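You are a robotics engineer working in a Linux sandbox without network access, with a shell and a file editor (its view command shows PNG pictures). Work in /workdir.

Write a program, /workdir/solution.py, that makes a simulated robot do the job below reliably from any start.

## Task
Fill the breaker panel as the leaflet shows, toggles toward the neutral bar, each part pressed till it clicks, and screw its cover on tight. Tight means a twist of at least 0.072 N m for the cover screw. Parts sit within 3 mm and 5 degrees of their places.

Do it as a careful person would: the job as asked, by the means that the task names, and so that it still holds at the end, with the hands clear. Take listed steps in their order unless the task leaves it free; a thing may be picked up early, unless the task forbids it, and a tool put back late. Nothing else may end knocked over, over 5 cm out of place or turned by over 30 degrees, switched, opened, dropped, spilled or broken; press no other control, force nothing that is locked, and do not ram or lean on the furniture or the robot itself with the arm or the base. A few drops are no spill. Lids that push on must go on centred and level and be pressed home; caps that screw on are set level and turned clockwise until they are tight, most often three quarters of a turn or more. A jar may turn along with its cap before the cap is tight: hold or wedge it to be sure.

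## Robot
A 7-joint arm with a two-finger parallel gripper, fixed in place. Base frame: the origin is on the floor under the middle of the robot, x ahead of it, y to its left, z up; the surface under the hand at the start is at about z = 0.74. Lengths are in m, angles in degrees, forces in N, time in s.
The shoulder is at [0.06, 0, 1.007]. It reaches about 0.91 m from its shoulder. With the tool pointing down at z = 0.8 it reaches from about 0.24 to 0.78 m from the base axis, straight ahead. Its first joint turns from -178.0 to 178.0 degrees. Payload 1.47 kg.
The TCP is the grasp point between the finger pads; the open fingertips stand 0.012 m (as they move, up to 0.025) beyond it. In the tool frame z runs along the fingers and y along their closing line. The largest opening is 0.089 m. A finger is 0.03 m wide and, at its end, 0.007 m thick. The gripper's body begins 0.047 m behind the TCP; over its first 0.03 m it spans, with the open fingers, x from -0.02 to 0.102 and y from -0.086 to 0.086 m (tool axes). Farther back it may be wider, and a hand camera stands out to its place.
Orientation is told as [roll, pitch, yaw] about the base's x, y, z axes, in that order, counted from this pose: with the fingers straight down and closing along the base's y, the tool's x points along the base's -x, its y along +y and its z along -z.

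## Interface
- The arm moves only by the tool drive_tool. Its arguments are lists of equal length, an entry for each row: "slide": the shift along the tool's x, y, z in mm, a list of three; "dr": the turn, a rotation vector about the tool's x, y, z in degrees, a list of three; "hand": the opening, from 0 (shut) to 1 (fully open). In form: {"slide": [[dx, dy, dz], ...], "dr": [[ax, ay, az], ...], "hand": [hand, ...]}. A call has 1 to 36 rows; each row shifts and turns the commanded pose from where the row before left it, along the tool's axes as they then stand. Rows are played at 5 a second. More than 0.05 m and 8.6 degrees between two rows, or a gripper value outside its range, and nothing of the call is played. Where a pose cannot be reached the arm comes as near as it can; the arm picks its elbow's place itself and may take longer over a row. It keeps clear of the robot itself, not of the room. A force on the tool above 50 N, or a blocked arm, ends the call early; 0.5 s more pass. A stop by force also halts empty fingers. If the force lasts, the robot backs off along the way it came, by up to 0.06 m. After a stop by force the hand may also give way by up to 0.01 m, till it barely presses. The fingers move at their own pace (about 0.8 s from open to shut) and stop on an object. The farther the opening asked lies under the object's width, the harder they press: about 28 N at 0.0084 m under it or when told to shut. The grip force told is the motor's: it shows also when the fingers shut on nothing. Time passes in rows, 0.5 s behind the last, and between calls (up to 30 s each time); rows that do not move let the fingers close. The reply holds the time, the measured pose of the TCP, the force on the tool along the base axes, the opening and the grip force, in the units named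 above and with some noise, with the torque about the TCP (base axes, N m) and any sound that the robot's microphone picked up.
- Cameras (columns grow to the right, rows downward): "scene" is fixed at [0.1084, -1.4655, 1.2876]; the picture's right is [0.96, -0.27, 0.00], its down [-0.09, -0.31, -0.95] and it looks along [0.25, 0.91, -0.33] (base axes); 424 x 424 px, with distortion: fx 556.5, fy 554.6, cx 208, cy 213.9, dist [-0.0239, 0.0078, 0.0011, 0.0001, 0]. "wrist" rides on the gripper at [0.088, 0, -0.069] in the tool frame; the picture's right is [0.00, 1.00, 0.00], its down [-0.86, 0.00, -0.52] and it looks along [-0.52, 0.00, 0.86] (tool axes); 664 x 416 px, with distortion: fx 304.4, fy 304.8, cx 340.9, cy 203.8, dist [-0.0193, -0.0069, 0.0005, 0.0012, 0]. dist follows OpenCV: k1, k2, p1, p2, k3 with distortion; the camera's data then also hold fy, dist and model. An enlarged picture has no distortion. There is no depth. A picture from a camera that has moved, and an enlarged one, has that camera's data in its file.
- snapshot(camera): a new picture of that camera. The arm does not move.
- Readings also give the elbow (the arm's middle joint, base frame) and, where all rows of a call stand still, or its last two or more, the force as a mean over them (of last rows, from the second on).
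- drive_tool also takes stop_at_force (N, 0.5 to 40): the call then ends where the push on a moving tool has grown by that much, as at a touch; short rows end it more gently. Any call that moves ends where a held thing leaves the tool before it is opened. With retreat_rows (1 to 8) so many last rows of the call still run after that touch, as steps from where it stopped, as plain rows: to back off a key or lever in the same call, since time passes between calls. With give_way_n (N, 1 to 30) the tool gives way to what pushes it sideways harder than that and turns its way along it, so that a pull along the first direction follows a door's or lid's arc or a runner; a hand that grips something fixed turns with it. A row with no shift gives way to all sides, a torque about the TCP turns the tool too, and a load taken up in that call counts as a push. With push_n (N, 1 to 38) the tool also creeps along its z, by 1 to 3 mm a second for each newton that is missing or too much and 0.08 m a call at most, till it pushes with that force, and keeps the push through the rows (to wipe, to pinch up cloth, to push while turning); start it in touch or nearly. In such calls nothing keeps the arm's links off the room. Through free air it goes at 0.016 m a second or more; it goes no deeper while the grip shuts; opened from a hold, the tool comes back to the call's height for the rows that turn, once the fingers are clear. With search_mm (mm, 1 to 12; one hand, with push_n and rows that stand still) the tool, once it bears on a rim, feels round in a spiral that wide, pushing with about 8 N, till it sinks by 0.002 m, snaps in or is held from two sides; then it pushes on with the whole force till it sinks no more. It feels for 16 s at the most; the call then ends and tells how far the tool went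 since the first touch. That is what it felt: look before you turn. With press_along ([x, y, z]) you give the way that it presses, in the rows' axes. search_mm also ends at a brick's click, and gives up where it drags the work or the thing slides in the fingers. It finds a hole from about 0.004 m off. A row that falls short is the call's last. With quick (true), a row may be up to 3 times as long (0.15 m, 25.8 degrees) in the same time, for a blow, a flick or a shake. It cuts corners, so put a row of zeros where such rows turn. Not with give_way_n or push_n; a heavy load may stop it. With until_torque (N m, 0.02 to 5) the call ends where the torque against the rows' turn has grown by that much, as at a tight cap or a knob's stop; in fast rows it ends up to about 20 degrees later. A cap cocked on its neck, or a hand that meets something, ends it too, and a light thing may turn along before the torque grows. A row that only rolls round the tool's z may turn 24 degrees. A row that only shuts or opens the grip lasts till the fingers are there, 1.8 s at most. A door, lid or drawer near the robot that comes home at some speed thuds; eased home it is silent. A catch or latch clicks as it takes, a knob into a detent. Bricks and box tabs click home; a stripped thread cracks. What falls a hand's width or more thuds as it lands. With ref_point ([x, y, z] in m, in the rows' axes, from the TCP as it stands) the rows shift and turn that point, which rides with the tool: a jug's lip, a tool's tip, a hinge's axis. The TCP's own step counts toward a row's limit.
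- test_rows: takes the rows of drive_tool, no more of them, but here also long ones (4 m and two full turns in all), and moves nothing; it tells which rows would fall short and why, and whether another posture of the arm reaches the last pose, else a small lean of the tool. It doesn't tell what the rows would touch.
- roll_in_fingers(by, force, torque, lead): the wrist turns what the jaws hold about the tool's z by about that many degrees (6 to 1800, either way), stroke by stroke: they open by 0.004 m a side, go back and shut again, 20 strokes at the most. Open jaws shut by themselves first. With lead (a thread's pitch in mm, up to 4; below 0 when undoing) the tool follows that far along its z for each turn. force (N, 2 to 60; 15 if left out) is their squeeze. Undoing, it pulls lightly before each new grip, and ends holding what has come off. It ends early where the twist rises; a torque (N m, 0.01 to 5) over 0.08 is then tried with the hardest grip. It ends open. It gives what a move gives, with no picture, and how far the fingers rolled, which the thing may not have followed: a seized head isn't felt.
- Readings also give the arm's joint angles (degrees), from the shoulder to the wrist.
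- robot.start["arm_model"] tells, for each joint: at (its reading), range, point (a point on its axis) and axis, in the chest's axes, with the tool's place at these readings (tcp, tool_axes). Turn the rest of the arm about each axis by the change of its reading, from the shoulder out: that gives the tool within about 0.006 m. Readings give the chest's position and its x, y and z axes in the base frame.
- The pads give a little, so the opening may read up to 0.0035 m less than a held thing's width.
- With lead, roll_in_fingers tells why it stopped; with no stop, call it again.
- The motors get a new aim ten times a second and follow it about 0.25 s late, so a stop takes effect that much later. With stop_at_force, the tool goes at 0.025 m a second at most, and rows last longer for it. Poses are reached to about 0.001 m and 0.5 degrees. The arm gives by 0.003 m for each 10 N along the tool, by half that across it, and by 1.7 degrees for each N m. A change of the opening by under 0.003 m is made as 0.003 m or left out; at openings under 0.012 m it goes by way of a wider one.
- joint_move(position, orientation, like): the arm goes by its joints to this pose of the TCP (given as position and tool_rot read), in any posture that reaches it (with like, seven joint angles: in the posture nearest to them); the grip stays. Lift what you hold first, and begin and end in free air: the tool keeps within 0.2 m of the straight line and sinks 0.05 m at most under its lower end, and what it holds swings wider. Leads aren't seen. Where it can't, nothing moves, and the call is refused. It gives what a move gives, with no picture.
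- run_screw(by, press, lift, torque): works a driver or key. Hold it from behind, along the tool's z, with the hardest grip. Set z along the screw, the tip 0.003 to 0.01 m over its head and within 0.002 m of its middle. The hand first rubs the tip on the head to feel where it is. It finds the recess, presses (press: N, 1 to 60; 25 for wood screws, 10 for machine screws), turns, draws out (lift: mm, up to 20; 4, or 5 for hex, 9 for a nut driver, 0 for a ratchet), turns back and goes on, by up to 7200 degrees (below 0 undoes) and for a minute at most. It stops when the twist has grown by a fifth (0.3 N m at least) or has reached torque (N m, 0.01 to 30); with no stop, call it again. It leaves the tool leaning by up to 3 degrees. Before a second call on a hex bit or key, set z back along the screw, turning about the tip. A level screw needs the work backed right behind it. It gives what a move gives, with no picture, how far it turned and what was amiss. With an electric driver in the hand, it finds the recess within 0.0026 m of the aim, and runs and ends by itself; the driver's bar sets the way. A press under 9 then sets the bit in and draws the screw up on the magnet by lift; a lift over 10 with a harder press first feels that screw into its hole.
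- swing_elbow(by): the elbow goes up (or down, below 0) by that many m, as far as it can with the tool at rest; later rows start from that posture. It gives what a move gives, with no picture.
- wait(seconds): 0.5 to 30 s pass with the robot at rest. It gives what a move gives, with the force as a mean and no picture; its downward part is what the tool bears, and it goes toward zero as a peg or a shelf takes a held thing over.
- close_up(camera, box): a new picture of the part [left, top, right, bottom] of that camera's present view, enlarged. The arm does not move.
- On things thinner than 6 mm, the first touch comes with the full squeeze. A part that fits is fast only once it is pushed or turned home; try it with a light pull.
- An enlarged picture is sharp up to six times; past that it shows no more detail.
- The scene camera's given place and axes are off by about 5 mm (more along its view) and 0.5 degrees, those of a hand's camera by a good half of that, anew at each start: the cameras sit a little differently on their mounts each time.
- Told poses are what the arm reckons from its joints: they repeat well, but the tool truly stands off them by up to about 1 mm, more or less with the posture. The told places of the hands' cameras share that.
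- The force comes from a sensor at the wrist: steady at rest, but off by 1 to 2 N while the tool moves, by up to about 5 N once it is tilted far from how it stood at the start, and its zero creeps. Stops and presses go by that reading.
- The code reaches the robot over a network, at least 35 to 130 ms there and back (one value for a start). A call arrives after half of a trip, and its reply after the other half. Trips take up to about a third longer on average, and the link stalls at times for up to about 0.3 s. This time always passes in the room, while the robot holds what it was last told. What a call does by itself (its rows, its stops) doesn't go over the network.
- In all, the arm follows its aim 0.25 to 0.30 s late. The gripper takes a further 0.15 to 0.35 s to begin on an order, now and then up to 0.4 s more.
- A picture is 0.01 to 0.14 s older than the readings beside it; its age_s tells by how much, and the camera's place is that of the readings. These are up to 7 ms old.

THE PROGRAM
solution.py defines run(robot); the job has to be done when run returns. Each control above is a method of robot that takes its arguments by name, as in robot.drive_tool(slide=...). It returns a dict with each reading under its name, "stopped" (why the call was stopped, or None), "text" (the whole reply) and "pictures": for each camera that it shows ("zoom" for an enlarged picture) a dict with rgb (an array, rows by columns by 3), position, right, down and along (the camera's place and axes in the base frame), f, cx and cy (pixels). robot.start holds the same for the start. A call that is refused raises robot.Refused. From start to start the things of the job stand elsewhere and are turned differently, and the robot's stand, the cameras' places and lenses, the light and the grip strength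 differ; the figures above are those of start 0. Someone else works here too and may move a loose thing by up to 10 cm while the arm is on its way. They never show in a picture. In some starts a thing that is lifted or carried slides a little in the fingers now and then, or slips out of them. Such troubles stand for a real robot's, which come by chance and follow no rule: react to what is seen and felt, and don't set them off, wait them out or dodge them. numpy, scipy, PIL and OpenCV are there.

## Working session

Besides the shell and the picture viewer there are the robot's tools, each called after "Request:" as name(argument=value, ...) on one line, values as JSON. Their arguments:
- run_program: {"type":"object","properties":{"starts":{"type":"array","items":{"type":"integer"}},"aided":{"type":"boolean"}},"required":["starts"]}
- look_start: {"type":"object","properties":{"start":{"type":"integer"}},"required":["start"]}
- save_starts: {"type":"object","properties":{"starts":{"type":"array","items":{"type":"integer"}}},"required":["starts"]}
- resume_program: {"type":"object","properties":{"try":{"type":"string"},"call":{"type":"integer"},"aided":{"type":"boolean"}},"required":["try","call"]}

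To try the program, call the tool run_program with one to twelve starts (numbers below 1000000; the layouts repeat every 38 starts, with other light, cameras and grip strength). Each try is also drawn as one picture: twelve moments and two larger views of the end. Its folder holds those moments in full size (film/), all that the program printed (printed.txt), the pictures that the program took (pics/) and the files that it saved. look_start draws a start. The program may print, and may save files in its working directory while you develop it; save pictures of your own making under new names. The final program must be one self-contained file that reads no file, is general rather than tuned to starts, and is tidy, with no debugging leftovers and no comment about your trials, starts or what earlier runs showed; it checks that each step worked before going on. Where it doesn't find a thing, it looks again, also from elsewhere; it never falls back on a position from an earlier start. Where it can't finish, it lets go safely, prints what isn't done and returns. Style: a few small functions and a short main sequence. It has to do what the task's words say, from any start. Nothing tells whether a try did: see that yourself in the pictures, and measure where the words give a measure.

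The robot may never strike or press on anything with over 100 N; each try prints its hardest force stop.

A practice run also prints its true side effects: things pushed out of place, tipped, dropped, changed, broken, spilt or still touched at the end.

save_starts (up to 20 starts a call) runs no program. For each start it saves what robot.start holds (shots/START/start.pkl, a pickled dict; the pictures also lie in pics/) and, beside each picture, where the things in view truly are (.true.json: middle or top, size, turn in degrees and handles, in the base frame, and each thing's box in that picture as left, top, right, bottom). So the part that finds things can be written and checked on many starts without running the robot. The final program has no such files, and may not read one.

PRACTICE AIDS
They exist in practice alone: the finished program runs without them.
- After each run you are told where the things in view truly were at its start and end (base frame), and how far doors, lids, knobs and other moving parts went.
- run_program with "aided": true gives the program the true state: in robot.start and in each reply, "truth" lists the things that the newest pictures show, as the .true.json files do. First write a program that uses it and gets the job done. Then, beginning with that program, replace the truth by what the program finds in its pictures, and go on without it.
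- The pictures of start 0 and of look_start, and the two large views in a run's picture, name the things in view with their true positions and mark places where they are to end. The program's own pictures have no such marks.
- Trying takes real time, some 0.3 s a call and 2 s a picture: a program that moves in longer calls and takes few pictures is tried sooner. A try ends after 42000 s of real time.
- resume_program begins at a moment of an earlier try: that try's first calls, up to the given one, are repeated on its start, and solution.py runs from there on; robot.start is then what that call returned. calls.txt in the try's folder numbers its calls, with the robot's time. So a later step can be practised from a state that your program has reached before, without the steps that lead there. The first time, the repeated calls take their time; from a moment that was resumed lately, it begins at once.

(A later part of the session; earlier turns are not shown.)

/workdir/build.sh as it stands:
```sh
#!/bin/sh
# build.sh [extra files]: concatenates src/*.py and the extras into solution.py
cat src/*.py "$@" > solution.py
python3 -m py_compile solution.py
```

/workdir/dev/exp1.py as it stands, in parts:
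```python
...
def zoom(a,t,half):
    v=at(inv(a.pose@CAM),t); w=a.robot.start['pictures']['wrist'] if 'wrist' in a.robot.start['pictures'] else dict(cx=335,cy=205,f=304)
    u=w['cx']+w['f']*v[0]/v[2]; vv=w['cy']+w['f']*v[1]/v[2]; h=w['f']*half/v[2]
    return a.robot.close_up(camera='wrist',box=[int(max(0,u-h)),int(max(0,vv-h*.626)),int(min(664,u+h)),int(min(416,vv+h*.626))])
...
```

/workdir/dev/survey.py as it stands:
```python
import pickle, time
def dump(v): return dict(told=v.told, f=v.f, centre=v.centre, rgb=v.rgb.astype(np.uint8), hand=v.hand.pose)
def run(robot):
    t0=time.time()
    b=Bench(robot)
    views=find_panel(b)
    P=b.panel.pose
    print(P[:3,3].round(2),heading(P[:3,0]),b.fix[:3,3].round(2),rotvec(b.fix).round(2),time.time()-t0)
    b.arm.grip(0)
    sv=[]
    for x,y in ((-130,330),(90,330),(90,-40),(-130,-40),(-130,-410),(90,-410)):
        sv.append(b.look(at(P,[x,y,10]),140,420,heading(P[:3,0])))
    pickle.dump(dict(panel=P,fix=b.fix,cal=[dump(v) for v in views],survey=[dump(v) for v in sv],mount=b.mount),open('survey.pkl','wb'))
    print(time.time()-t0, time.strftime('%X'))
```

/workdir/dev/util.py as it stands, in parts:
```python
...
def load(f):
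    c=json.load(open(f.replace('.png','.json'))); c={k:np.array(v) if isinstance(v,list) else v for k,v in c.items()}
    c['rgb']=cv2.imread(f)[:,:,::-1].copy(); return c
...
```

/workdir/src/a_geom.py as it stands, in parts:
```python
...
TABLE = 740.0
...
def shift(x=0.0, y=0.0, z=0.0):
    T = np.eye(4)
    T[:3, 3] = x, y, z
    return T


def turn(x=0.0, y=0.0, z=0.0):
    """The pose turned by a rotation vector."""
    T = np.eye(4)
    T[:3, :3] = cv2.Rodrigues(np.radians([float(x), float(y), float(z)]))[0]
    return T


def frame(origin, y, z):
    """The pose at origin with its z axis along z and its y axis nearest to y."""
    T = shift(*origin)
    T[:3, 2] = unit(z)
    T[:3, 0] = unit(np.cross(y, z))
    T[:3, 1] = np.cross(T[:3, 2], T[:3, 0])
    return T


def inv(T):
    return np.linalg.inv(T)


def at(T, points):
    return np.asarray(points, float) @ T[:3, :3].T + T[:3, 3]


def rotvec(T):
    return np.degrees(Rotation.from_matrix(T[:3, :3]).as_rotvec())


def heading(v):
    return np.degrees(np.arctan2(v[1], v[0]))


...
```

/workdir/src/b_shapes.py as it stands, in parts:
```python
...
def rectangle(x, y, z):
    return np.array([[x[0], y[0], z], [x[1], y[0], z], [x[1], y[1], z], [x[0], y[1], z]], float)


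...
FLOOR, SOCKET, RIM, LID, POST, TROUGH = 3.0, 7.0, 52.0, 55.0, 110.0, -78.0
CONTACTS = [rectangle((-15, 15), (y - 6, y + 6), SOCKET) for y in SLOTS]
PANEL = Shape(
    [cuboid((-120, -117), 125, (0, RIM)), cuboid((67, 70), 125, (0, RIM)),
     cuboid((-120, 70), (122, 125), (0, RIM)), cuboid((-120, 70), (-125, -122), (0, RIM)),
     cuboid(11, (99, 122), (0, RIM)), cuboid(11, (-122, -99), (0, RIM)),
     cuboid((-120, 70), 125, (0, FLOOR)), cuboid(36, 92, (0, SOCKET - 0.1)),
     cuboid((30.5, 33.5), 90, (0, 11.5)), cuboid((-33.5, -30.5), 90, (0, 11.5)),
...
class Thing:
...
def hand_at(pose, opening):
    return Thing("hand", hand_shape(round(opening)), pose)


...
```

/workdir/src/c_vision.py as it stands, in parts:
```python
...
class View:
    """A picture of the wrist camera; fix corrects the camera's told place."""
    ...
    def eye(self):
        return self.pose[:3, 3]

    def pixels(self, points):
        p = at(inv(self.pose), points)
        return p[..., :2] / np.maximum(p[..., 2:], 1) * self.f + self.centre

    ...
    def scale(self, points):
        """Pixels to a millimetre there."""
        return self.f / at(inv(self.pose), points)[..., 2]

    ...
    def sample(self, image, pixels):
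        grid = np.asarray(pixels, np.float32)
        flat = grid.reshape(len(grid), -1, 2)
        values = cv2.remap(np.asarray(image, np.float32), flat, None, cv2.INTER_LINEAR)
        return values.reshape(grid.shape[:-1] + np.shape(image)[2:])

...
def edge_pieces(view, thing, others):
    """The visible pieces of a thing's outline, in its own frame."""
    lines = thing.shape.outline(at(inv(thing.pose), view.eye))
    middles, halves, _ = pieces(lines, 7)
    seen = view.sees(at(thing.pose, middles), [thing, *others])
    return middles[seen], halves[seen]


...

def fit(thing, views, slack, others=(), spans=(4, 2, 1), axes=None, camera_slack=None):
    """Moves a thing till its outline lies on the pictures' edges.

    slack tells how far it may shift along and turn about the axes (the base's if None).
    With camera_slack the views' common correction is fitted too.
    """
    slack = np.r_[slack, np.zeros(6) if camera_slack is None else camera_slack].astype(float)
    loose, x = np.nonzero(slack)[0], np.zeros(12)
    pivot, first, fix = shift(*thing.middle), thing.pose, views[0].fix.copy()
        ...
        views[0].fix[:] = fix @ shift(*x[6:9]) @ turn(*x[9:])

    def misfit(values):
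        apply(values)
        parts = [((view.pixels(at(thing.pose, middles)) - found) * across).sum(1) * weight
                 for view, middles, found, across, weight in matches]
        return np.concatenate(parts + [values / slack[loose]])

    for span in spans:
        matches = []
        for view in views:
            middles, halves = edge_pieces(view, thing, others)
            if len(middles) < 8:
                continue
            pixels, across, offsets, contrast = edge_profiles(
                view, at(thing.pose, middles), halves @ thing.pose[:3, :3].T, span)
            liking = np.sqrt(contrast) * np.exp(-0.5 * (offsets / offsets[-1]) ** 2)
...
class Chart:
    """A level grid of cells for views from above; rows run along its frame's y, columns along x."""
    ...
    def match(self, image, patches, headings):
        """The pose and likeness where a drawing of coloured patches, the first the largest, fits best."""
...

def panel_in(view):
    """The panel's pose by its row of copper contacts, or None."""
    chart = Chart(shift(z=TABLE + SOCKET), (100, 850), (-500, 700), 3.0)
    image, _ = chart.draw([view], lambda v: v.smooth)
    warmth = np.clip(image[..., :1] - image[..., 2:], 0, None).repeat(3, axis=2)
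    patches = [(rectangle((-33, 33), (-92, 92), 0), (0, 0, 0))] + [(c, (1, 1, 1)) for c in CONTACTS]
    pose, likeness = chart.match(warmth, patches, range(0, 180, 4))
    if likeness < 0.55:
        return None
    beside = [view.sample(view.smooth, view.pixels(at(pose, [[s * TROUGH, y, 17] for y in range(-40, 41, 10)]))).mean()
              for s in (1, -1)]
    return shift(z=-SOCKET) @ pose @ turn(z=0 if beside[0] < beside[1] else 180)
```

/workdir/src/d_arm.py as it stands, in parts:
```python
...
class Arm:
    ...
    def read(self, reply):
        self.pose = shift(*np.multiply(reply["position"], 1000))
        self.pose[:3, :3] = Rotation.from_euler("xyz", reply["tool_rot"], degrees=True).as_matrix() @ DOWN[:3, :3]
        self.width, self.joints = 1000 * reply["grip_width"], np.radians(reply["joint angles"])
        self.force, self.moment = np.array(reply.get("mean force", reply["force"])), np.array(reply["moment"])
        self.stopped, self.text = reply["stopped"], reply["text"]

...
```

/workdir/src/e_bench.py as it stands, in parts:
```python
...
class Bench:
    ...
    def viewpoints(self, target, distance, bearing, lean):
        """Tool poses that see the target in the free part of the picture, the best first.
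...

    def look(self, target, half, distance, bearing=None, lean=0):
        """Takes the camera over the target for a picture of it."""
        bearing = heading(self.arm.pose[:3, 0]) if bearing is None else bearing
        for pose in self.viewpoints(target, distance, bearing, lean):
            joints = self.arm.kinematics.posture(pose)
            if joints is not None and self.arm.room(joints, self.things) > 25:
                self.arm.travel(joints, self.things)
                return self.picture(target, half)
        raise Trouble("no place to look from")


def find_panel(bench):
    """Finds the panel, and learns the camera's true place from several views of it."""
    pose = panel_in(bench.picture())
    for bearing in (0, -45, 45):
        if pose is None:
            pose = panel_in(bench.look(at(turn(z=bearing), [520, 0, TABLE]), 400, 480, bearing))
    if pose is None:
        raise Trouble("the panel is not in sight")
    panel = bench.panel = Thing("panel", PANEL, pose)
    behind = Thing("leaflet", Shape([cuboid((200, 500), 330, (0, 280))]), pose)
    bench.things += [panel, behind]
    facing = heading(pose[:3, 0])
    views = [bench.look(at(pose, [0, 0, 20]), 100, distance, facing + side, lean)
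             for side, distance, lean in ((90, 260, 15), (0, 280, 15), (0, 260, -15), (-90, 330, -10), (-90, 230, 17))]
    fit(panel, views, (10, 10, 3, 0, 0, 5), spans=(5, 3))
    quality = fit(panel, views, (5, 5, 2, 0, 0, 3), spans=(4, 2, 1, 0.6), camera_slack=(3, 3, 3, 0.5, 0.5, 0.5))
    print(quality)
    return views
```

Request:
run_program(starts=[0,1,2,3,4,5,6,7,8,10,12,14])

```text
start 0: the program ran to its end; ended at 32 s after 25 calls; force stops 0; side effects: none; picture: runs/019_start0/film.png
truly, at the start (base frame, m): panel cover middle [0.521, 0.219, 0.75], turned 71.0 degrees; fifteen amp breaker middle [0.463, -0.371, 0.752], turned 20.0 degrees; twenty amp breaker middle [0.658, -0.102, 0.752], turned -25.0 degrees; thirty amp breaker middle [0.609, -0.637, 0.752], turned -41.0 degrees; blank filler middle [0.411, -0.581, 0.752], turned -123.0 degrees; twenty amp breaker middle [0.337, -0.219, 0.752], turned 91.0 degrees; fifteen amp breaker middle [0.364, -0.097, 0.752], turned 52.0 degrees; twenty amp breaker middle [0.664, -0.237, 0.752], turned -109.0 degrees; neutral bar middle [0.702, 0.13, 0.746], turned -94.0 degrees; cover screw middle [0.344, -0.341, 0.743], turned 116.0 degrees
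truly, at the end (base frame, m): panel cover middle [0.521, 0.219, 0.75], turned 71.0 degrees; fifteen amp breaker middle [0.463, -0.371, 0.752], turned 20.0 degrees; twenty amp breaker middle [0.658, -0.102, 0.752], turned -25.0 degrees; thirty amp breaker middle [0.609, -0.637, 0.752], turned -41.0 degrees; blank filler middle [0.411, -0.581, 0.752], turned -123.0 degrees; twenty amp breaker middle [0.337, -0.219, 0.752], turned 91.0 degrees; fifteen amp breaker middle [0.364, -0.097, 0.752], turned 52.0 degrees; twenty amp breaker middle [0.664, -0.237, 0.752], turned -109.0 degrees; neutral bar middle [0.702, 0.13, 0.746], turned -94.0 degrees; cover screw middle [0.569, -0.298, 0.743], turned -3.0 degrees; cross screwdriver middle [0.642, -0.418, 0.755], turned -108.0 degrees
0.5945636868476868
[ 521.26 -133.15  748.9 ] -1.0581320145806856 [-1.42  6.5  -2.76] [ 0.86 -0.05  1.16] 18.08095121383667
32.04798889160156 11:33:03

start 1: the program ran to its end; ended at 32 s after 24 calls; force stops 0; side effects: none; picture: runs/019_start1/film.png
truly, at the start (base frame, m): panel cover middle [0.2, 0.489, 0.75], turned -12.0 degrees; fifteen amp breaker middle [0.86, 0.024, 0.752], turned -24.0 degrees; twenty amp breaker middle [0.673, 0.122, 0.752], turned 129.0 degrees; thirty amp breaker middle [0.554, 0.055, 0.752], turned 17.0 degrees; blank filler middle [0.759, -0.076, 0.752], turned 90.0 degrees; twenty amp breaker middle [0.732, -0.13, 0.752], turned -110.0 degrees; fifteen amp breaker middle [0.422, 0.141, 0.752], turned 152.0 degrees; twenty amp breaker middle [0.742, 0.303, 0.752], turned 89.0 degrees; neutral bar middle [0.4, 0.666, 0.746], turned -92.0 degrees; cover screw middle [0.571, 0.145, 0.744], turned -149.0 degrees; cover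 screw middle [0.677, 0.087, 0.744], turned 24.0 degrees; cross screwdriver middle [0.756, 0.166, 0.755], turned -44.0 degrees
truly, at the end (base frame, m): panel cover middle [0.2, 0.489, 0.75], turned -12.0 degrees; fifteen amp breaker middle [0.86, 0.024, 0.752], turned -24.0 degrees; twenty amp breaker middle [0.673, 0.122, 0.752], turned 129.0 degrees; thirty amp breaker middle [0.554, 0.055, 0.752], turned 17.0 degrees; blank filler middle [0.759, -0.076, 0.752], turned 90.0 degrees; twenty amp breaker middle [0.732, -0.13, 0.752], turned -110.0 degrees; fifteen amp breaker middle [0.422, 0.141, 0.752], turned 152.0 degrees; twenty amp breaker middle [0.742, 0.303, 0.752], turned 89.0 degrees; neutral bar middle [0.4, 0.666, 0.746], turned -92.0 degrees; cover screw middle [0.571, 0.145, 0.744], turned -149.0 degrees; cover screw middle [0.677, 0.087, 0.744], turned 24.0 degrees; cross screwdriver middle [0.756, 0.166, 0.755], turned -44.0 degrees
1.0
[504.93 321.97 740.11] 45.59250486490108 [ 0.58 -0.16  2.17] [-0.02  0.29 -0.47] 17.215723037719727
30.70677661895752 11:33:03

start 2: the program ran to its end; ended at 30 s after 25 calls; force stops 0; side effects: none; picture: runs/019_start2/film.png
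truly, at the start (base frame, m): panel cover middle [0.745, 0.141, 0.75], turned -50.0 degrees; fifteen amp breaker middle [0.365, -0.279, 0.752], turned 67.0 degrees; twenty amp breaker middle [0.666, -0.282, 0.752], turned 42.0 degrees; thirty amp breaker middle [0.241, -0.302, 0.752], turned -50.0 degrees; blank filler middle [0.458, -0.201, 0.77], turned 46.0 degrees; twenty amp breaker middle [0.169, -0.393, 0.752], turned -6.0 degrees; fifteen amp breaker middle [0.287, -0.185, 0.752], turned 10.0 degrees; twenty amp breaker middle [0.386, -0.098, 0.752], turned 84.0 degrees; neutral bar middle [0.825, -0.078, 0.746], turned -63.0 degrees; cover screw middle [0.333, -0.362, 0.743], turned -30.0 degrees; cover screw middle [0.461, -0.372, 0.744], turned -117.0 degrees
truly, at the end (base frame, m): panel cover middle [0.745, 0.141, 0.75], turned -50.0 degrees; fifteen amp breaker middle [0.365, -0.279, 0.752], turned 67.0 degrees; twenty amp breaker middle [0.666, -0.282, 0.752], turned 42.0 degrees; thirty amp breaker middle [0.241, -0.302, 0.752], turned -50.0 degrees; blank filler middle [0.458, -0.201, 0.77], turned 46.0 degrees; twenty amp breaker middle [0.169, -0.393, 0.752], turned -6.0 degrees; fifteen amp breaker middle [0.287, -0.185, 0.752], turned 10.0 degrees; twenty amp breaker middle [0.386, -0.098, 0.752], turned 84.0 degrees; neutral bar middle [0.825, -0.078, 0.746], turned -63.0 degrees; cover screw middle [0.333, -0.362, 0.743], turned -30.0 degrees; cover screw middle [0.461, -0.372, 0.744], turned -117.0 degrees; cross screwdriver middle [0.49, -0.441, 0.755], turned -120.0 degrees
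1.0
[ 604.39 -152.17  739.78] -44.86898908116925 [-2.64 -0.64 -4.1 ] [-0.29 -0.1   0.06] 15.821296691894531
30.683274030685425 11:32:40

start 3: the program ran to its end; ended at 29 s after 24 calls; force stops 0; side effects: none; picture: runs/019_start3/film.png
truly, at the start (base frame, m): panel cover middle [0.084, 0.614, 0.75], turned 137.0 degrees; fifteen amp breaker middle [0.488, 0.514, 0.752], turned 9.0 degrees; twenty amp breaker middle [0.403, 0.256, 0.752], turned -61.0 degrees; thirty amp breaker middle [0.554, 0.277, 0.752], turned -174.0 degrees; blank filler middle [0.268, 0.324, 0.77], turned 42.0 degrees; twenty amp breaker middle [0.737, 0.12, 0.752], turned -153.0 degrees; fifteen amp breaker middle [0.516, 0.14, 0.752], turned -121.0 degrees; twenty amp breaker middle [0.322, 0.209, 0.752], turned 89.0 degrees; neutral bar middle [0.312, 0.673, 0.746], turned -41.0 degrees; cover screw middle [0.529, 0.178, 0.743], turned 45.0 degrees; cover screw middle [0.473, 0.208, 0.743], turned -79.0 degrees
truly, at the end (base frame, m): panel cover middle [0.084, 0.614, 0.75], turned 137.0 degrees; fifteen amp breaker middle [0.488, 0.514, 0.752], turned 9.0 degrees; twenty amp breaker middle [0.403, 0.256, 0.752], turned -61.0 degrees; thirty amp breaker middle [0.554, 0.277, 0.752], turned -174.0 degrees; blank filler middle [0.268, 0.324, 0.77], turned 42.0 degrees; twenty amp breaker middle [0.737, 0.12, 0.752], turned -153.0 degrees; fifteen amp breaker middle [0.516, 0.14, 0.752], turned -121.0 degrees; twenty amp breaker middle [0.322, 0.209, 0.752], turned 89.0 degrees; neutral bar middle [0.312, 0.673, 0.746], turned -41.0 degrees; cover screw middle [0.529, 0.178, 0.743], turned 45.0 degrees; cover screw middle [0.473, 0.208, 0.743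], turned -79.0 degrees; cross screwdriver middle [0.663, 0.326, 0.755], turned -51.0 degrees
1.0
[362.99 463.47 739.95] 44.92274741710616 [-1.69  2.6  -5.52] [ 0.43 -0.14  0.03] 15.605216264724731
29.518593788146973 11:32:37

start 4: the program ran to its end; ended at 32 s after 25 calls; force stops 0; side effects: none; picture: runs/019_start4/film.png
truly, at the start (base frame, m): panel cover middle [0.448, 0.37, 0.75], turned 30.0 degrees; fifteen amp breaker middle [0.413, -0.287, 0.752], turned -85.0 degrees; twenty amp breaker middle [0.29, -0.027, 0.752], turned -16.0 degrees; thirty amp breaker middle [0.294, -0.152, 0.752], turned -11.0 degrees; blank filler middle [0.508, -0.543, 0.752], turned 108.0 degrees; twenty amp breaker middle [0.296, -0.435, 0.752], turned -75.0 degrees; fifteen amp breaker middle [0.63, -0.523, 0.752], turned -77.0 degrees; twenty amp breaker middle [0.61, -0.168, 0.752], turned 14.0 degrees; neutral bar middle [0.586, 0.107, 0.746], turned 112.0 degrees; cover screw middle [0.27, -0.262, 0.743], turned 159.0 degrees; cover screw middle [0.528, -0.189, 0.747], turned -66.0 degrees; breaker panel leaflet middle [0.78, -0.008, 0.873], turned -94.0 degrees; cross screwdriver middle [0.615, -0.336, 0.755], turned -86.0 degrees
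truly, at the end (base frame, m): panel cover middle [0.448, 0.37, 0.75], turned 30.0 degrees; fifteen amp breaker middle [0.413, -0.287, 0.752], turned -85.0 degrees; twenty amp breaker middle [0.29, -0.027, 0.752], turned -16.0 degrees; thirty amp breaker middle [0.294, -0.152, 0.752], turned -11.0 degrees; blank filler middle [0.508, -0.543, 0.752], turned 108.0 degrees; twenty amp breaker middle [0.296, -0.435, 0.752], turned -75.0 degrees; fifteen amp breaker middle [0.63, -0.523, 0.752], turned -77.0 degrees; twenty amp breaker middle [0.61, -0.168, 0.752], turned 14.0 degrees; neutral bar middle [0.586, 0.107, 0.746], turned 112.0 degrees; cover screw middle [0.27, -0.262, 0.743], turned 159.0 degrees; cross screwdriver middle [0.615, -0.336, 0.755], turned -86.0 degrees
1.0
[484.99 -80.25 739.35] -1.2721923237056014 [0.67 1.52 0.83] [ 0.24 -0.33  1.19] 17.030944347381592
30.943816661834717 11:32:51

start 5: the program ran to its end; ended at 30 s after 24 calls; force stops 0; side effects: none; picture: runs/019_start5/film.png
truly, at the start (base frame, m): panel cover middle [0.162, 0.515, 0.75], turned -29.0 degrees; fifteen amp breaker middle [0.549, 0.451, 0.752], turned 97.0 degrees; twenty amp breaker middle [0.393, 0.112, 0.752], turned 62.0 degrees; thirty amp breaker middle [0.686, -0.014, 0.752], turned -44.0 degrees; blank filler middle [0.806, 0.069, 0.752], turned -48.0 degrees; twenty amp breaker middle [0.603, -0.074, 0.752], turned 117.0 degrees; fifteen amp breaker middle [0.552, 0.091, 0.752], turned 100.0 degrees; twenty amp breaker middle [0.305, 0.185, 0.752], turned -175.0 degrees; neutral bar middle [0.326, 0.645, 0.746], turned -75.0 degrees; cover screw middle [0.469, 0.17, 0.743], turned 135.0 degrees; cover screw middle [0.633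, 0.229, 0.744], turned 144.0 degrees
truly, at the end (base frame, m): panel cover middle [0.162, 0.515, 0.75], turned -29.0 degrees; fifteen amp breaker middle [0.549, 0.451, 0.752], turned 97.0 degrees; twenty amp breaker middle [0.393, 0.112, 0.752], turned 62.0 degrees; thirty amp breaker middle [0.686, -0.014, 0.752], turned -44.0 degrees; blank filler middle [0.806, 0.069, 0.752], turned -48.0 degrees; twenty amp breaker middle [0.603, -0.074, 0.752], turned 117.0 degrees; fifteen amp breaker middle [0.552, 0.091, 0.752], turned 100.0 degrees; twenty amp breaker middle [0.305, 0.185, 0.752], turned -175.0 degrees; neutral bar middle [0.326, 0.645, 0.746], turned -75.0 degrees; cover screw middle [0.469, 0.17, 0.743], turned 135.0 degrees; cover screw middle [0.633, 0.229, 0.744], turned 144.0 degrees; cross screwdriver middle [0.681, 0.259, 0.755], turned -47.0 degrees
1.0
[434.79 392.31 739.32] 45.06640472618197 [-1.94 -4.48  1.96] [-0.34  0.09 -0.12] 16.734719276428223
31.07057285308838 11:32:40

start 6: the program ran to its end; ended at 29 s after 24 calls; force stops 0; side effects: none; picture: runs/019_start6/film.png
truly, at the start (base frame, m): panel cover middle [0.439, 0.248, 0.75], turned 138.0 degrees; fifteen amp breaker middle [0.375, -0.416, 0.752], turned -5.0 degrees; twenty amp breaker middle [0.446, -0.307, 0.752], turned 154.0 degrees; thirty amp breaker middle [0.372, -0.112, 0.776], turned 165.0 degrees; blank filler middle [0.547, -0.42, 0.752], turned 32.0 degrees; twenty amp breaker middle [0.326, -0.276, 0.752], turned -173.0 degrees; fifteen amp breaker middle [0.407, -0.555, 0.752], turned -77.0 degrees; twenty amp breaker middle [0.599, -0.589, 0.752], turned 16.0 degrees; neutral bar middle [0.663, 0.274, 0.746], turned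 -136.0 degrees; cover screw middle [0.555, -0.292, 0.743], turned -171.0 degrees; cover screw middle [0.662, -0.254, 0.743], turned 114.0 degrees
truly, at the end (base frame, m): panel cover middle [0.439, 0.248, 0.75], turned 138.0 degrees; fifteen amp breaker middle [0.375, -0.416, 0.752], turned -5.0 degrees; twenty amp breaker middle [0.446, -0.307, 0.752], turned 154.0 degrees; thirty amp breaker middle [0.372, -0.112, 0.776], turned 165.0 degrees; blank filler middle [0.547, -0.42, 0.752], turned 32.0 degrees; twenty amp breaker middle [0.326, -0.276, 0.752], turned -173.0 degrees; fifteen amp breaker middle [0.407, -0.555, 0.752], turned -77.0 degrees; twenty amp breaker middle [0.599, -0.589, 0.752], turned 16.0 degrees; neutral bar middle [0.663, 0.274, 0.746], turned -136.0 degrees; cover screw middle [0.555, -0.292, 0.743], turned -171.0 degrees; cover screw middle [0.662, -0.254, 0.743], turned 114.0 degrees; cross screwdriver middle [0.673, -0.405, 0.755], turned -99.0 degrees
1.0
[ 535.05 -129.5   738.98] 0.5130932099903595 [ 0.41 -0.89  1.92] [-0.32  0.27 -0.57] 17.28591251373291
30.223690032958984 11:32:50

start 7: the program ran to its end; ended at 29 s after 24 calls; force stops 0; side effects: none; picture: runs/019_start7/film.png
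truly, at the start (base frame, m): panel cover middle [0.135, 0.647, 0.75], turned 169.0 degrees; fifteen amp breaker middle [0.824, 0.152, 0.752], turned -114.0 degrees; twenty amp breaker middle [0.243, 0.31, 0.752], turned -161.0 degrees; thirty amp breaker middle [0.467, 0.209, 0.752], turned -151.0 degrees; blank filler middle [0.707, 0.003, 0.752], turned 59.0 degrees; twenty amp breaker middle [0.536, 0.14, 0.752], turned 137.0 degrees; fifteen amp breaker middle [0.505, 0.017, 0.752], turned 15.0 degrees; twenty amp breaker middle [0.412, 0.105, 0.752], turned 114.0 degrees; neutral bar middle [0.424, 0.602, 0.746], turned -22.0 degrees; cover screw middle [0.674, 0.097, 0.743], turned -124.0 degrees; cover screw middle [0.526, 0.301, 0.743], turned -28.0 degrees; cross screwdriver middle [0.666, 0.322, 0.755], turned -51.0 degrees
truly, at the end (base frame, m): panel cover middle [0.135, 0.647, 0.75], turned 169.0 degrees; fifteen amp breaker middle [0.824, 0.152, 0.752], turned -114.0 degrees; twenty amp breaker middle [0.243, 0.31, 0.752], turned -161.0 degrees; thirty amp breaker middle [0.467, 0.209, 0.752], turned -151.0 degrees; blank filler middle [0.707, 0.003, 0.752], turned 59.0 degrees; twenty amp breaker middle [0.536, 0.14, 0.752], turned 137.0 degrees; fifteen amp breaker middle [0.505, 0.017, 0.752], turned 15.0 degrees; twenty amp breaker middle [0.412, 0.105, 0.752], turned 114.0 degrees; neutral bar middle [0.424, 0.602, 0.746], turned -22.0 degrees; cover screw middle [0.674, 0.097, 0.743], turned -124.0 degrees; cover screw middle [0.526, 0.301, 0.743], turned -28.0 degrees; cross screwdriver middle [0.666, 0.322, 0.755], turned -51.0 degrees
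0.6552817225456238
[405.05 419.1  740.4 ] 45.48194181522326 [-0.36  1.94 -6.84] [-0.    0.04 -0.35] 16.064132928848267
29.233104705810547 11:33:01

start 8: the program ran to its end; ended at 32 s after 24 calls; force stops 0; side effects: none; picture: runs/019_start8/film.png
truly, at the start (base frame, m): panel cover middle [0.659, 0.361, 0.75], turned -82.0 degrees; fifteen amp breaker middle [0.675, -0.058, 0.752], turned -27.0 degrees; twenty amp breaker middle [0.322, -0.317, 0.752], turned 14.0 degrees; thirty amp breaker middle [0.381, -0.473, 0.752], turned 62.0 degrees; blank filler middle [0.379, -0.16, 0.752], turned -158.0 degrees; twenty amp breaker middle [0.483, -0.324, 0.752], turned -13.0 degrees; fifteen amp breaker middle [0.332, -0.064, 0.752], turned 2.0 degrees; twenty amp breaker middle [0.356, 0.048, 0.776], turned -153.0 degrees; neutral bar middle [0.592, 0.169, 0.746], turned 154.0 degrees; cover screw middle [0.462, -0.186, 0.743], turned -84.0 degrees; cover screw middle [0.493, -0.034, 0.748], turned -26.0 degrees; cross screwdriver middle [0.672, -0.338, 0.755], turned -88.0 degrees
truly, at the end (base frame, m): panel cover middle [0.659, 0.361, 0.75], turned -82.0 degrees; fifteen amp breaker middle [0.675, -0.058, 0.752], turned -27.0 degrees; twenty amp breaker middle [0.322, -0.317, 0.752], turned 14.0 degrees; thirty amp breaker middle [0.381, -0.473, 0.752], turned 62.0 degrees; blank filler middle [0.379, -0.16, 0.752], turned -158.0 degrees; twenty amp breaker middle [0.483, -0.324, 0.752], turned -13.0 degrees; fifteen amp breaker middle [0.332, -0.064, 0.752], turned 2.0 degrees; twenty amp breaker middle [0.356, 0.048, 0.776], turned -153.0 degrees; neutral bar middle [0.592, 0.169, 0.746], turned 154.0 degrees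; cover screw middle [0.462, -0.186, 0.743], turned -84.0 degrees; cover screw middle [0.493, -0.034, 0.748], turned -26.0 degrees; cross screwdriver middle [0.672, -0.338, 0.755], turned -88.0 degrees
1.0
[534.95 -29.61 740.26] -2.354433748672255 [-3.52  1.39  4.93] [ 0.3  -0.01  2.33] 17.602925300598145
30.638676643371582 11:32:51

start 10: the program ran to its end; ended at 31 s after 24 calls; force stops 0; side effects: none; picture: runs/019_start10/film.png
truly, at the start (base frame, m): panel cover middle [0.517, 0.369, 0.75], turned -96.0 degrees; fifteen amp breaker middle [0.289, 0.042, 0.752], turned 108.0 degrees; twenty amp breaker middle [0.455, -0.187, 0.752], turned 57.0 degrees; thirty amp breaker middle [0.385, -0.448, 0.752], turned 100.0 degrees; blank filler middle [0.374, -0.296, 0.752], turned -58.0 degrees; twenty amp breaker middle [0.265, -0.262, 0.752], turned -70.0 degrees; fifteen amp breaker middle [0.478, -0.291, 0.752], turned -13.0 degrees; twenty amp breaker middle [0.271, -0.102, 0.752], turned 157.0 degrees; neutral bar middle [0.616, 0.162, 0.746], turned 55.0 degrees; cover screw middle [0.59, -0.361, 0.743], turned 151.0 degrees; cover screw middle [0.346, -0.383, 0.743], turned 73.0 degrees; cross screwdriver middle [0.617, -0.219, 0.755], turned -88.0 degrees
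truly, at the end (base frame, m): panel cover middle [0.517, 0.369, 0.75], turned -96.0 degrees; fifteen amp breaker middle [0.289, 0.042, 0.752], turned 108.0 degrees; twenty amp breaker middle [0.455, -0.187, 0.752], turned 57.0 degrees; thirty amp breaker middle [0.385, -0.448, 0.752], turned 100.0 degrees; blank filler middle [0.374, -0.296, 0.752], turned -58.0 degrees; twenty amp breaker middle [0.265, -0.262, 0.752], turned -70.0 degrees; fifteen amp breaker middle [0.478, -0.291, 0.752], turned -13.0 degrees; twenty amp breaker middle [0.271, -0.102, 0.752], turned 157.0 degrees; neutral bar middle [0.616, 0.162, 0.746], turned 55.0 degrees; cover screw middle [0.59, -0.361, 0.743], turned 151.0 degrees; cover screw middle [0.346, -0.383, 0.743], turned 73.0 degrees; cross screwdriver middle [0.617, -0.219, 0.755], turned -88.0 degrees
1.0
[484.95  19.9  738.82] 0.3433647105943656 [-0.83 -0.97 -1.41] [ 0.23  0.28 -0.25] 18.199925899505615
31.988210439682007 11:32:41

start 12: the program ran to its end; ended at 32 s after 24 calls; force stops 0; side effects: none; picture: runs/019_start12/film.png
truly, at the start (base frame, m): panel cover middle [0.229, 0.689, 0.75], turned -30.0 degrees; fifteen amp breaker middle [0.354, 0.339, 0.752], turned 23.0 degrees; twenty amp breaker middle [0.643, 0.299, 0.752], turned -91.0 degrees; thirty amp breaker middle [0.831, 0.098, 0.752], turned 158.0 degrees; blank filler middle [0.52, 0.207, 0.752], turned -35.0 degrees; twenty amp breaker middle [0.717, -0.006, 0.752], turned -1.0 degrees; fifteen amp breaker middle [0.601, 0.112, 0.752], turned 109.0 degrees; twenty amp breaker middle [0.417, 0.248, 0.752], turned 29.0 degrees; neutral bar middle [0.489, 0.638, 0.746], turned -175.0 degrees; cover screw middle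 [0.67, 0.184, 0.743], turned 145.0 degrees
truly, at the end (base frame, m): panel cover middle [0.229, 0.689, 0.75], turned -30.0 degrees; fifteen amp breaker middle [0.354, 0.339, 0.752], turned 23.0 degrees; twenty amp breaker middle [0.643, 0.299, 0.752], turned -91.0 degrees; thirty amp breaker middle [0.831, 0.098, 0.752], turned 158.0 degrees; blank filler middle [0.52, 0.207, 0.752], turned -35.0 degrees; twenty amp breaker middle [0.717, -0.006, 0.752], turned -1.0 degrees; fifteen amp breaker middle [0.601, 0.112, 0.752], turned 109.0 degrees; twenty amp breaker middle [0.417, 0.248, 0.752], turned 29.0 degrees; neutral bar middle [0.489, 0.638, 0.746], turned -175.0 degrees; cover screw middle [0.472, 0.36, 0.747], turned -101.0 degrees; cover screw middle [0.67, 0.184, 0.743], turned 145.0 degrees; cross screwdriver middle [0.737, 0.408, 0.755], turned -34.0 degrees
0.7734978914260864
[506.2  467.22 739.36] 46.340298951684055 [-1.83 -1.31  0.88] [-0.13  0.54 -0.74] 18.168056964874268
31.2965145111084 11:33:02

start 14: the program ran to its end; ended at 33 s after 25 calls; force stops 0; side effects: none; picture: runs/019_start14/film.png
truly, at the start (base frame, m): panel cover middle [0.419, 0.232, 0.75], turned 174.0 degrees; fifteen amp breaker middle [0.287, -0.204, 0.752], turned 124.0 degrees; twenty amp breaker middle [0.29, -0.08, 0.752], turned 30.0 degrees; thirty amp breaker middle [0.397, -0.448, 0.776], turned -176.0 degrees; blank filler middle [0.423, -0.36, 0.752], turned 91.0 degrees; twenty amp breaker middle [0.277, -0.465, 0.752], turned -122.0 degrees; fifteen amp breaker middle [0.299, -0.267, 0.752], turned -97.0 degrees; twenty amp breaker middle [0.424, -0.664, 0.752], turned 111.0 degrees; neutral bar middle [0.589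, 0.07, 0.746], turned 93.0 degrees; cover screw middle [0.497, -0.183, 0.749], turned 108.0 degrees; cover screw middle [0.324, -0.346, 0.743], turned -59.0 degrees; breaker panel leaflet middle [0.721, -0.123, 0.873], turned -90.0 degrees
truly, at the end (base frame, m): panel cover middle [0.419, 0.232, 0.75], turned 174.0 degrees; fifteen amp breaker middle [0.287, -0.204, 0.752], turned 124.0 degrees; twenty amp breaker middle [0.29, -0.08, 0.752], turned 30.0 degrees; thirty amp breaker middle [0.397, -0.448, 0.776], turned -176.0 degrees; blank filler middle [0.423, -0.36, 0.752], turned 91.0 degrees; twenty amp breaker middle [0.277, -0.465, 0.752], turned -122.0 degrees; fifteen amp breaker middle [0.299, -0.267, 0.752], turned -97.0 degrees; twenty amp breaker middle [0.424, -0.664, 0.752], turned 111.0 degrees; neutral bar middle [0.589, 0.07, 0.746], turned 93.0 degrees; cover screw middle [0.497, -0.183, 0.749], turned 108.0 degrees; cover screw middle [0.324, -0.346, 0.743], turned -59.0 degrees; cross screwdriver middle [0.574, -0.42, 0.755], turned -83.0 degrees
0.993256676197052
[ 484.67 -130.49  739.25] 1.0461785146437652 [-0.65  0.16  5.89] [ 0.06  0.08 -1.22] 18.03770685195923
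32.240673780441284 11:32:52
```

```bash
cd /workdir; cat > dev/lib.py <<'EOF'
import pickle,time,glob,json,sys,os
exec(''.join(open(f).read() for f in sorted(glob.glob('/workdir/src/*.py'))))
def mk(d,fix,w=89):
    T=d['told']; return View(dict(position=T[:3,3]/1000,down=T[:3,1],along=T[:3,2],f=d['f'],cx=d['centre'][0],cy=d['centre'][1],rgb=d['rgb']),fix,hand_at(d['hand'],d.get('w',w)))
def draw(v,things,scale=1):
    im=cv2.resize(v.rgb.astype(np.uint8)[:,:,::-1],None,fx=scale,fy=scale,interpolation=cv2.INTER_CUBIC)
    for t in things:
        m,h=edge_pieces(v,t,[])
        for a,b in zip(v.pixels(at(t.pose,m-h)),v.pixels(at(t.pose,m+h))):
            cv2.line(im,tuple((((a+.5)*scale-.5)*16).round().astype(int)),tuple((((b+.5)*scale-.5)*16).round().astype(int)),(0,255,0) if t.kind!='other' else (255,0,255),1,cv2.LINE_AA,4)
    return im
def sheet(ims,n,out='/tmp/a.png',s=1):
    ims=[cv2.resize(i,None,fx=s,fy=s,interpolation=cv2.INTER_AREA) for i in ims]
    h=max(i.shape[0] for i in ims);w=max(i.shape[1] for i in ims)
    M=np.zeros((h*((len(ims)+n-1)//n),w*n,3),np.uint8)
    for k,i in enumerate(ims): M[k//n*h:k//n*h+i.shape[0],k%n*w:k%n*w+i.shape[1]]=i
    cv2.imwrite(out,M)
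EOF
cat > /tmp/t.py <<'EOF'
exec(open('/workdir/dev/lib.py').read())
ims=[]
for s in (0,7,12):
    d=pickle.load(open(f'runs/019_start{s}/survey.pkl','rb'))
    ims.append(cv2.imread(sorted(glob.glob(f'runs/019_start{s}/pics/*zoom.png'))[0]))
    for k in (1,4): ims.append(draw(mk(d['cal'][k],d['fix']),[Thing('p',PANEL,d['panel'])]))
sheet(ims,3,s=.7)
EOF
python3 /tmp/t.py
```

```text
(no output)
```

View /tmp/a.png

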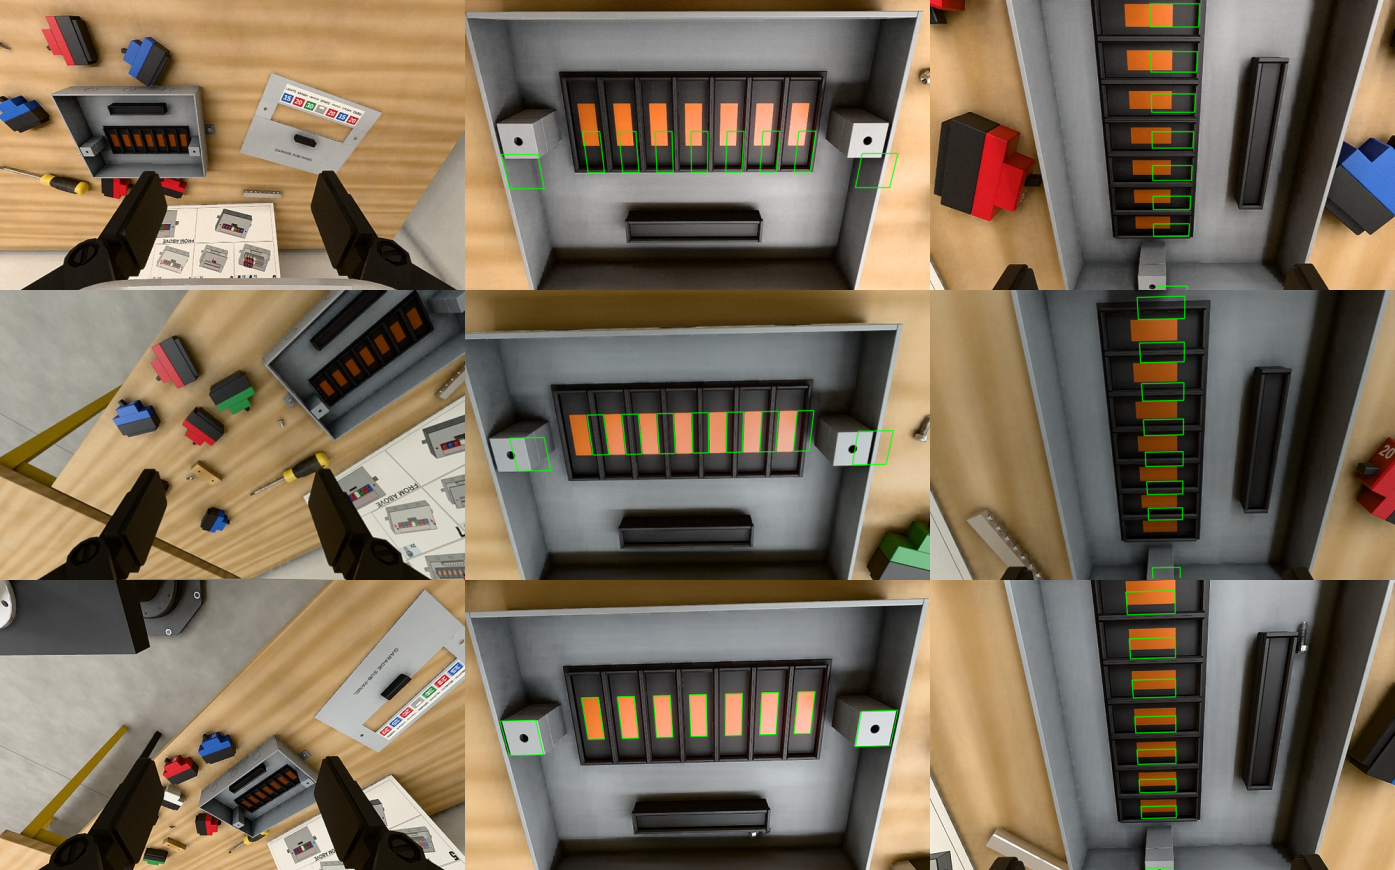

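```bash
cd /workdir; python3 - <<'EOF'
p='/workdir/src/c_vision.py'; s=open(p).read()
a=s.index('def fit('); b=s.index('    for span in spans:')
s=s[:a]+'''def fit(thing, views, slack, others=(), spans=(4, 2, 1), axes=None):
    """Moves a thing till its outline lies on the pictures' edges, and tells how well it does.

    slack tells how far it may shift along and turn about the axes (the base's if None).
    """
    slack = np.array(slack, float)
    loose, x = np.nonzero(slack)[0], np.zeros(6)
    pivot, first = shift(*thing.middle), thing.pose
    pivot[:3, :3] = np.eye(3) if axes is None else axes[:3, :3]

    def apply(values):
        x[loose] = values
        thing.pose = pivot @ motion(x) @ inv(pivot) @ first

    def misfit(values):
        apply(values)
        parts = [((view.pixels(at(thing.pose, middles)) - found) * across).sum(1) * weight
                 for view, middles, found, across, weight in matches]
        return np.concatenate(parts + [values / slack[loose]])

'''+s[b:]
a=s.index('def panel_in(')
s=s[:a]+'''def panel_in(view, near=None):
    """The panel's pose by its row of copper contacts, or None."""
    if near is None:
        chart, headings = Chart(shift(z=TABLE + SOCKET), (100, 850), (-600, 700), 3.0), range(0, 180, 4)
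    else:
        chart, headings = Chart(near @ shift(z=SOCKET), (-70, 70), (-135, 135), 1.0), range(-6, 7, 2)
    image, _ = chart.draw([view], lambda v: v.smooth)
    warmth = np.clip(image[..., :1] - image[..., 2:], 0, None).repeat(3, axis=2)
    patches = [(rectangle((-33, 33), (-92, 92), 0), (0, 0, 0))] + [(c, (1, 1, 1)) for c in CONTACTS]
    pose, likeness = chart.match(warmth, patches, headings)
    if likeness < 0.55:
        return None
    trough, bare = (view.sample(view.smooth, view.pixels(at(pose, [[x, y, 17] for y in range(-40, 41, 10)]))).mean()
                    for x in (TROUGH, -TROUGH))
    return shift(z=-SOCKET) @ pose @ turn(z=180 if near is None and trough > bare else 0)


def calibrate(panel, views):
    """Fits the panel's pose and the camera's true place to the views; tells the misfit that is left."""
    marks = np.vstack([rectangle((-30, 30), (-85, 85), SOCKET), [[0, POST, RIM], [0, -POST, RIM]]])
    first, sightings = panel.pose, []
    for view in views:
        seen = Thing("panel", PANEL, panel_in(view, first))
        if seen.pose is not None and fit(seen, [view], (5, 5, 8, 1, 1, 2), spans=(3, 2, 1, 0.6)) > 0.85:
            sightings.append((view, view.pixels(at(seen.pose, marks))))
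    if len(sightings) < 4:
        return np.inf

    def misfit(x):
        panel.pose = first @ motion([*x[:3], 0, 0, x[3]])
        views[0].fix[:] = motion(x[4:])
        parts = [(view.pixels(at(panel.pose, marks)) - pixels).ravel() / view.scale(panel.middle)
                 for view, pixels in sightings]
        return np.concatenate(parts + [0.6 * x[2:3], 0.6 * x[4:] / [2, 2, 4, 0.3, 0.3, 0.3]])

    return np.sqrt(np.mean(misfit(least_squares(misfit, np.zeros(10)).x) ** 2))
'''
open(p,'w').write(s)
p='/workdir/src/a_geom.py'; s=open(p).read()
s=s.replace('''def frame(''','''def motion(six):
    return shift(*six[:3]) @ turn(*six[3:])


def frame(''',1)
open(p,'w').write(s)
p='/workdir/src/e_bench.py'; s=open(p).read()
s=s.replace('''lean=0):
        """Takes the camera over the target for a picture of it."""''','''lean=0, aside=(0, 0, 0)):
        """Takes the camera over the target, or that far aside of it, for a picture of it."""''')
s=s.replace("self.viewpoints(target, distance, bearing, lean):","self.viewpoints(target + aside, distance, bearing, lean):")
a=s.index('    views = [bench.look(at(pose, [0, 0, 20])')
s=s[:a]+'''    views = [bench.look(at(pose, [0, 0, 20]), 125, distance, facing + side, lean, aside * pose[:3, 1])
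             for side, distance, lean, aside in ((90, 230, 28, 0), (0, 250, 0, 110), (0, 250, 0, -110), (0, 250, -22, 0),
                                                 (-90, 330, -12, 0), (-90, 230, 28, 0))]
    print(calibrate(panel, views))
    return views
'''
open(p,'w').write(s)
EOF
sed -i 's/((-130,330),(90,330),(90,-40),(-130,-40),(-130,-410),(90,-410))/((-130,330),(90,330),(90,-40),(-130,-40),(-130,-410),(90,-410))/' dev/survey.py
./build.sh dev/survey.py
cat > /tmp/t.py <<'EOF'
exec(open('/workdir/dev/lib.py').read())
P=pickle.load(open('dev/panels.pkl','rb'))
for s in (0,1,2,3,4,5,6,7,8,10,12,14):
    d=pickle.load(open(f'runs/019_start{s}/survey.pkl','rb'))
    fix=np.eye(4); vs=[mk(x,fix) for x in d['cal']]+[mk(d['survey'][2],fix,0)]; t=time.time()
    p=Thing('p',PANEL,P[s]); p.pose[2,3]=740; e=calibrate(p,vs)
    print(s,round(e,2),p.pose[:3,3].round(1),round(heading(p.pose[:3,0]),2),fix[:3,3].round(1),rotvec(fix).round(2),round(time.time()-t,1))
EOF
python3 /tmp/t.py
```

```text
0 0.42 [ 534.8 -131.3  740.3] -0.15 [ 1.2  5.9 -3.6] [-0.03  0.09  0.29] 0.7
1 0.3 [505.1 321.9 740. ] 44.92 [0.4 0.3 2.3] [0.1  0.16 0.19] 0.7
2 0.33 [ 604.5 -152.   739.9] -44.65 [-2.2 -0.1 -3.6] [-0.16 -0.1  -0.2 ] 0.7
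3 0.36 [363.2 463.6 740. ] 45.25 [-2.4  2.3 -5.6] [ 0.4   0.05 -0.27] 1.0
4 0.34 [485.1 -80.2 739.7] -0.13 [1.5 0.6 1. ] [ 0.13 -0.17  0.05] 0.7
5 0.37 [434.8 392.2 739.9] 44.95 [-1.6 -4.3  1.6] [-0.37 -0.02 -0.02] 0.7
6 0.32 [ 535.2 -129.7  739.2] -0.18 [ 1.2 -0.8  1.6] [-0.33 -0.04  0.03] 0.7
7 0.38 [399.5 427.8 740.8] 44.9 [ 2.  -0.2 -6.4] [ 0.08 -0.07  0.2 ] 0.7
8 0.46 [535.2 -29.3 739.9] -0.33 [0.1 0.4 5.3] [ 0.11 -0.28  0.26] 0.7
10 0.35 [485.4  20.2 739.6] -0.04 [ 0.1 -0.9 -1.6] [ 0.22 -0.02  0.13] 0.7
12 0.4 [506.3 463.  739.3] 44.75 [1.5 1.7 1.8] [-0.06  0.09  0.71] 0.7
14 0.31 [ 484.7 -130.5  739.5] -0.01 [-1.8  0.6  5.7] [ 0.15  0.08 -0.23] 0.7
```

```bash
cd /workdir; cat >> dev/lib.py <<'EOF'
def survey(s):
    f=sorted(glob.glob(f'/workdir/runs/*_start{s}/survey.pkl'))[-1]; d=pickle.load(open(f,'rb'))
    fix=np.eye(4); cal=[mk(x,fix) for x in d['cal']]; sv=[mk(x,fix,0) for x in d['survey']]
    p=Thing('panel',PANEL,pickle.load(open('/workdir/dev/panels.pkl','rb'))[s]); p.pose[2,3]=740; calibrate(p,cal+[sv[2]])
    return p,cal,sv
EOF
cat > /tmp/t.py <<'EOF'
exec(open('/workdir/dev/lib.py').read())
ims=[]
for s in (0,2,3,5,8,12):
    p,cal,sv=survey(s)
    c=Chart(p.pose@turn(z=-90)@shift(z=10),(-620,700),(-320,290),1.0)
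    im,seen=c.draw(sv,lambda v:v.rgb); ims.append(im[::-1,:,::-1].astype(np.uint8))
sheet(ims,2,s=.65)
EOF
python3 /tmp/t.py
```

```text
(no output)
```

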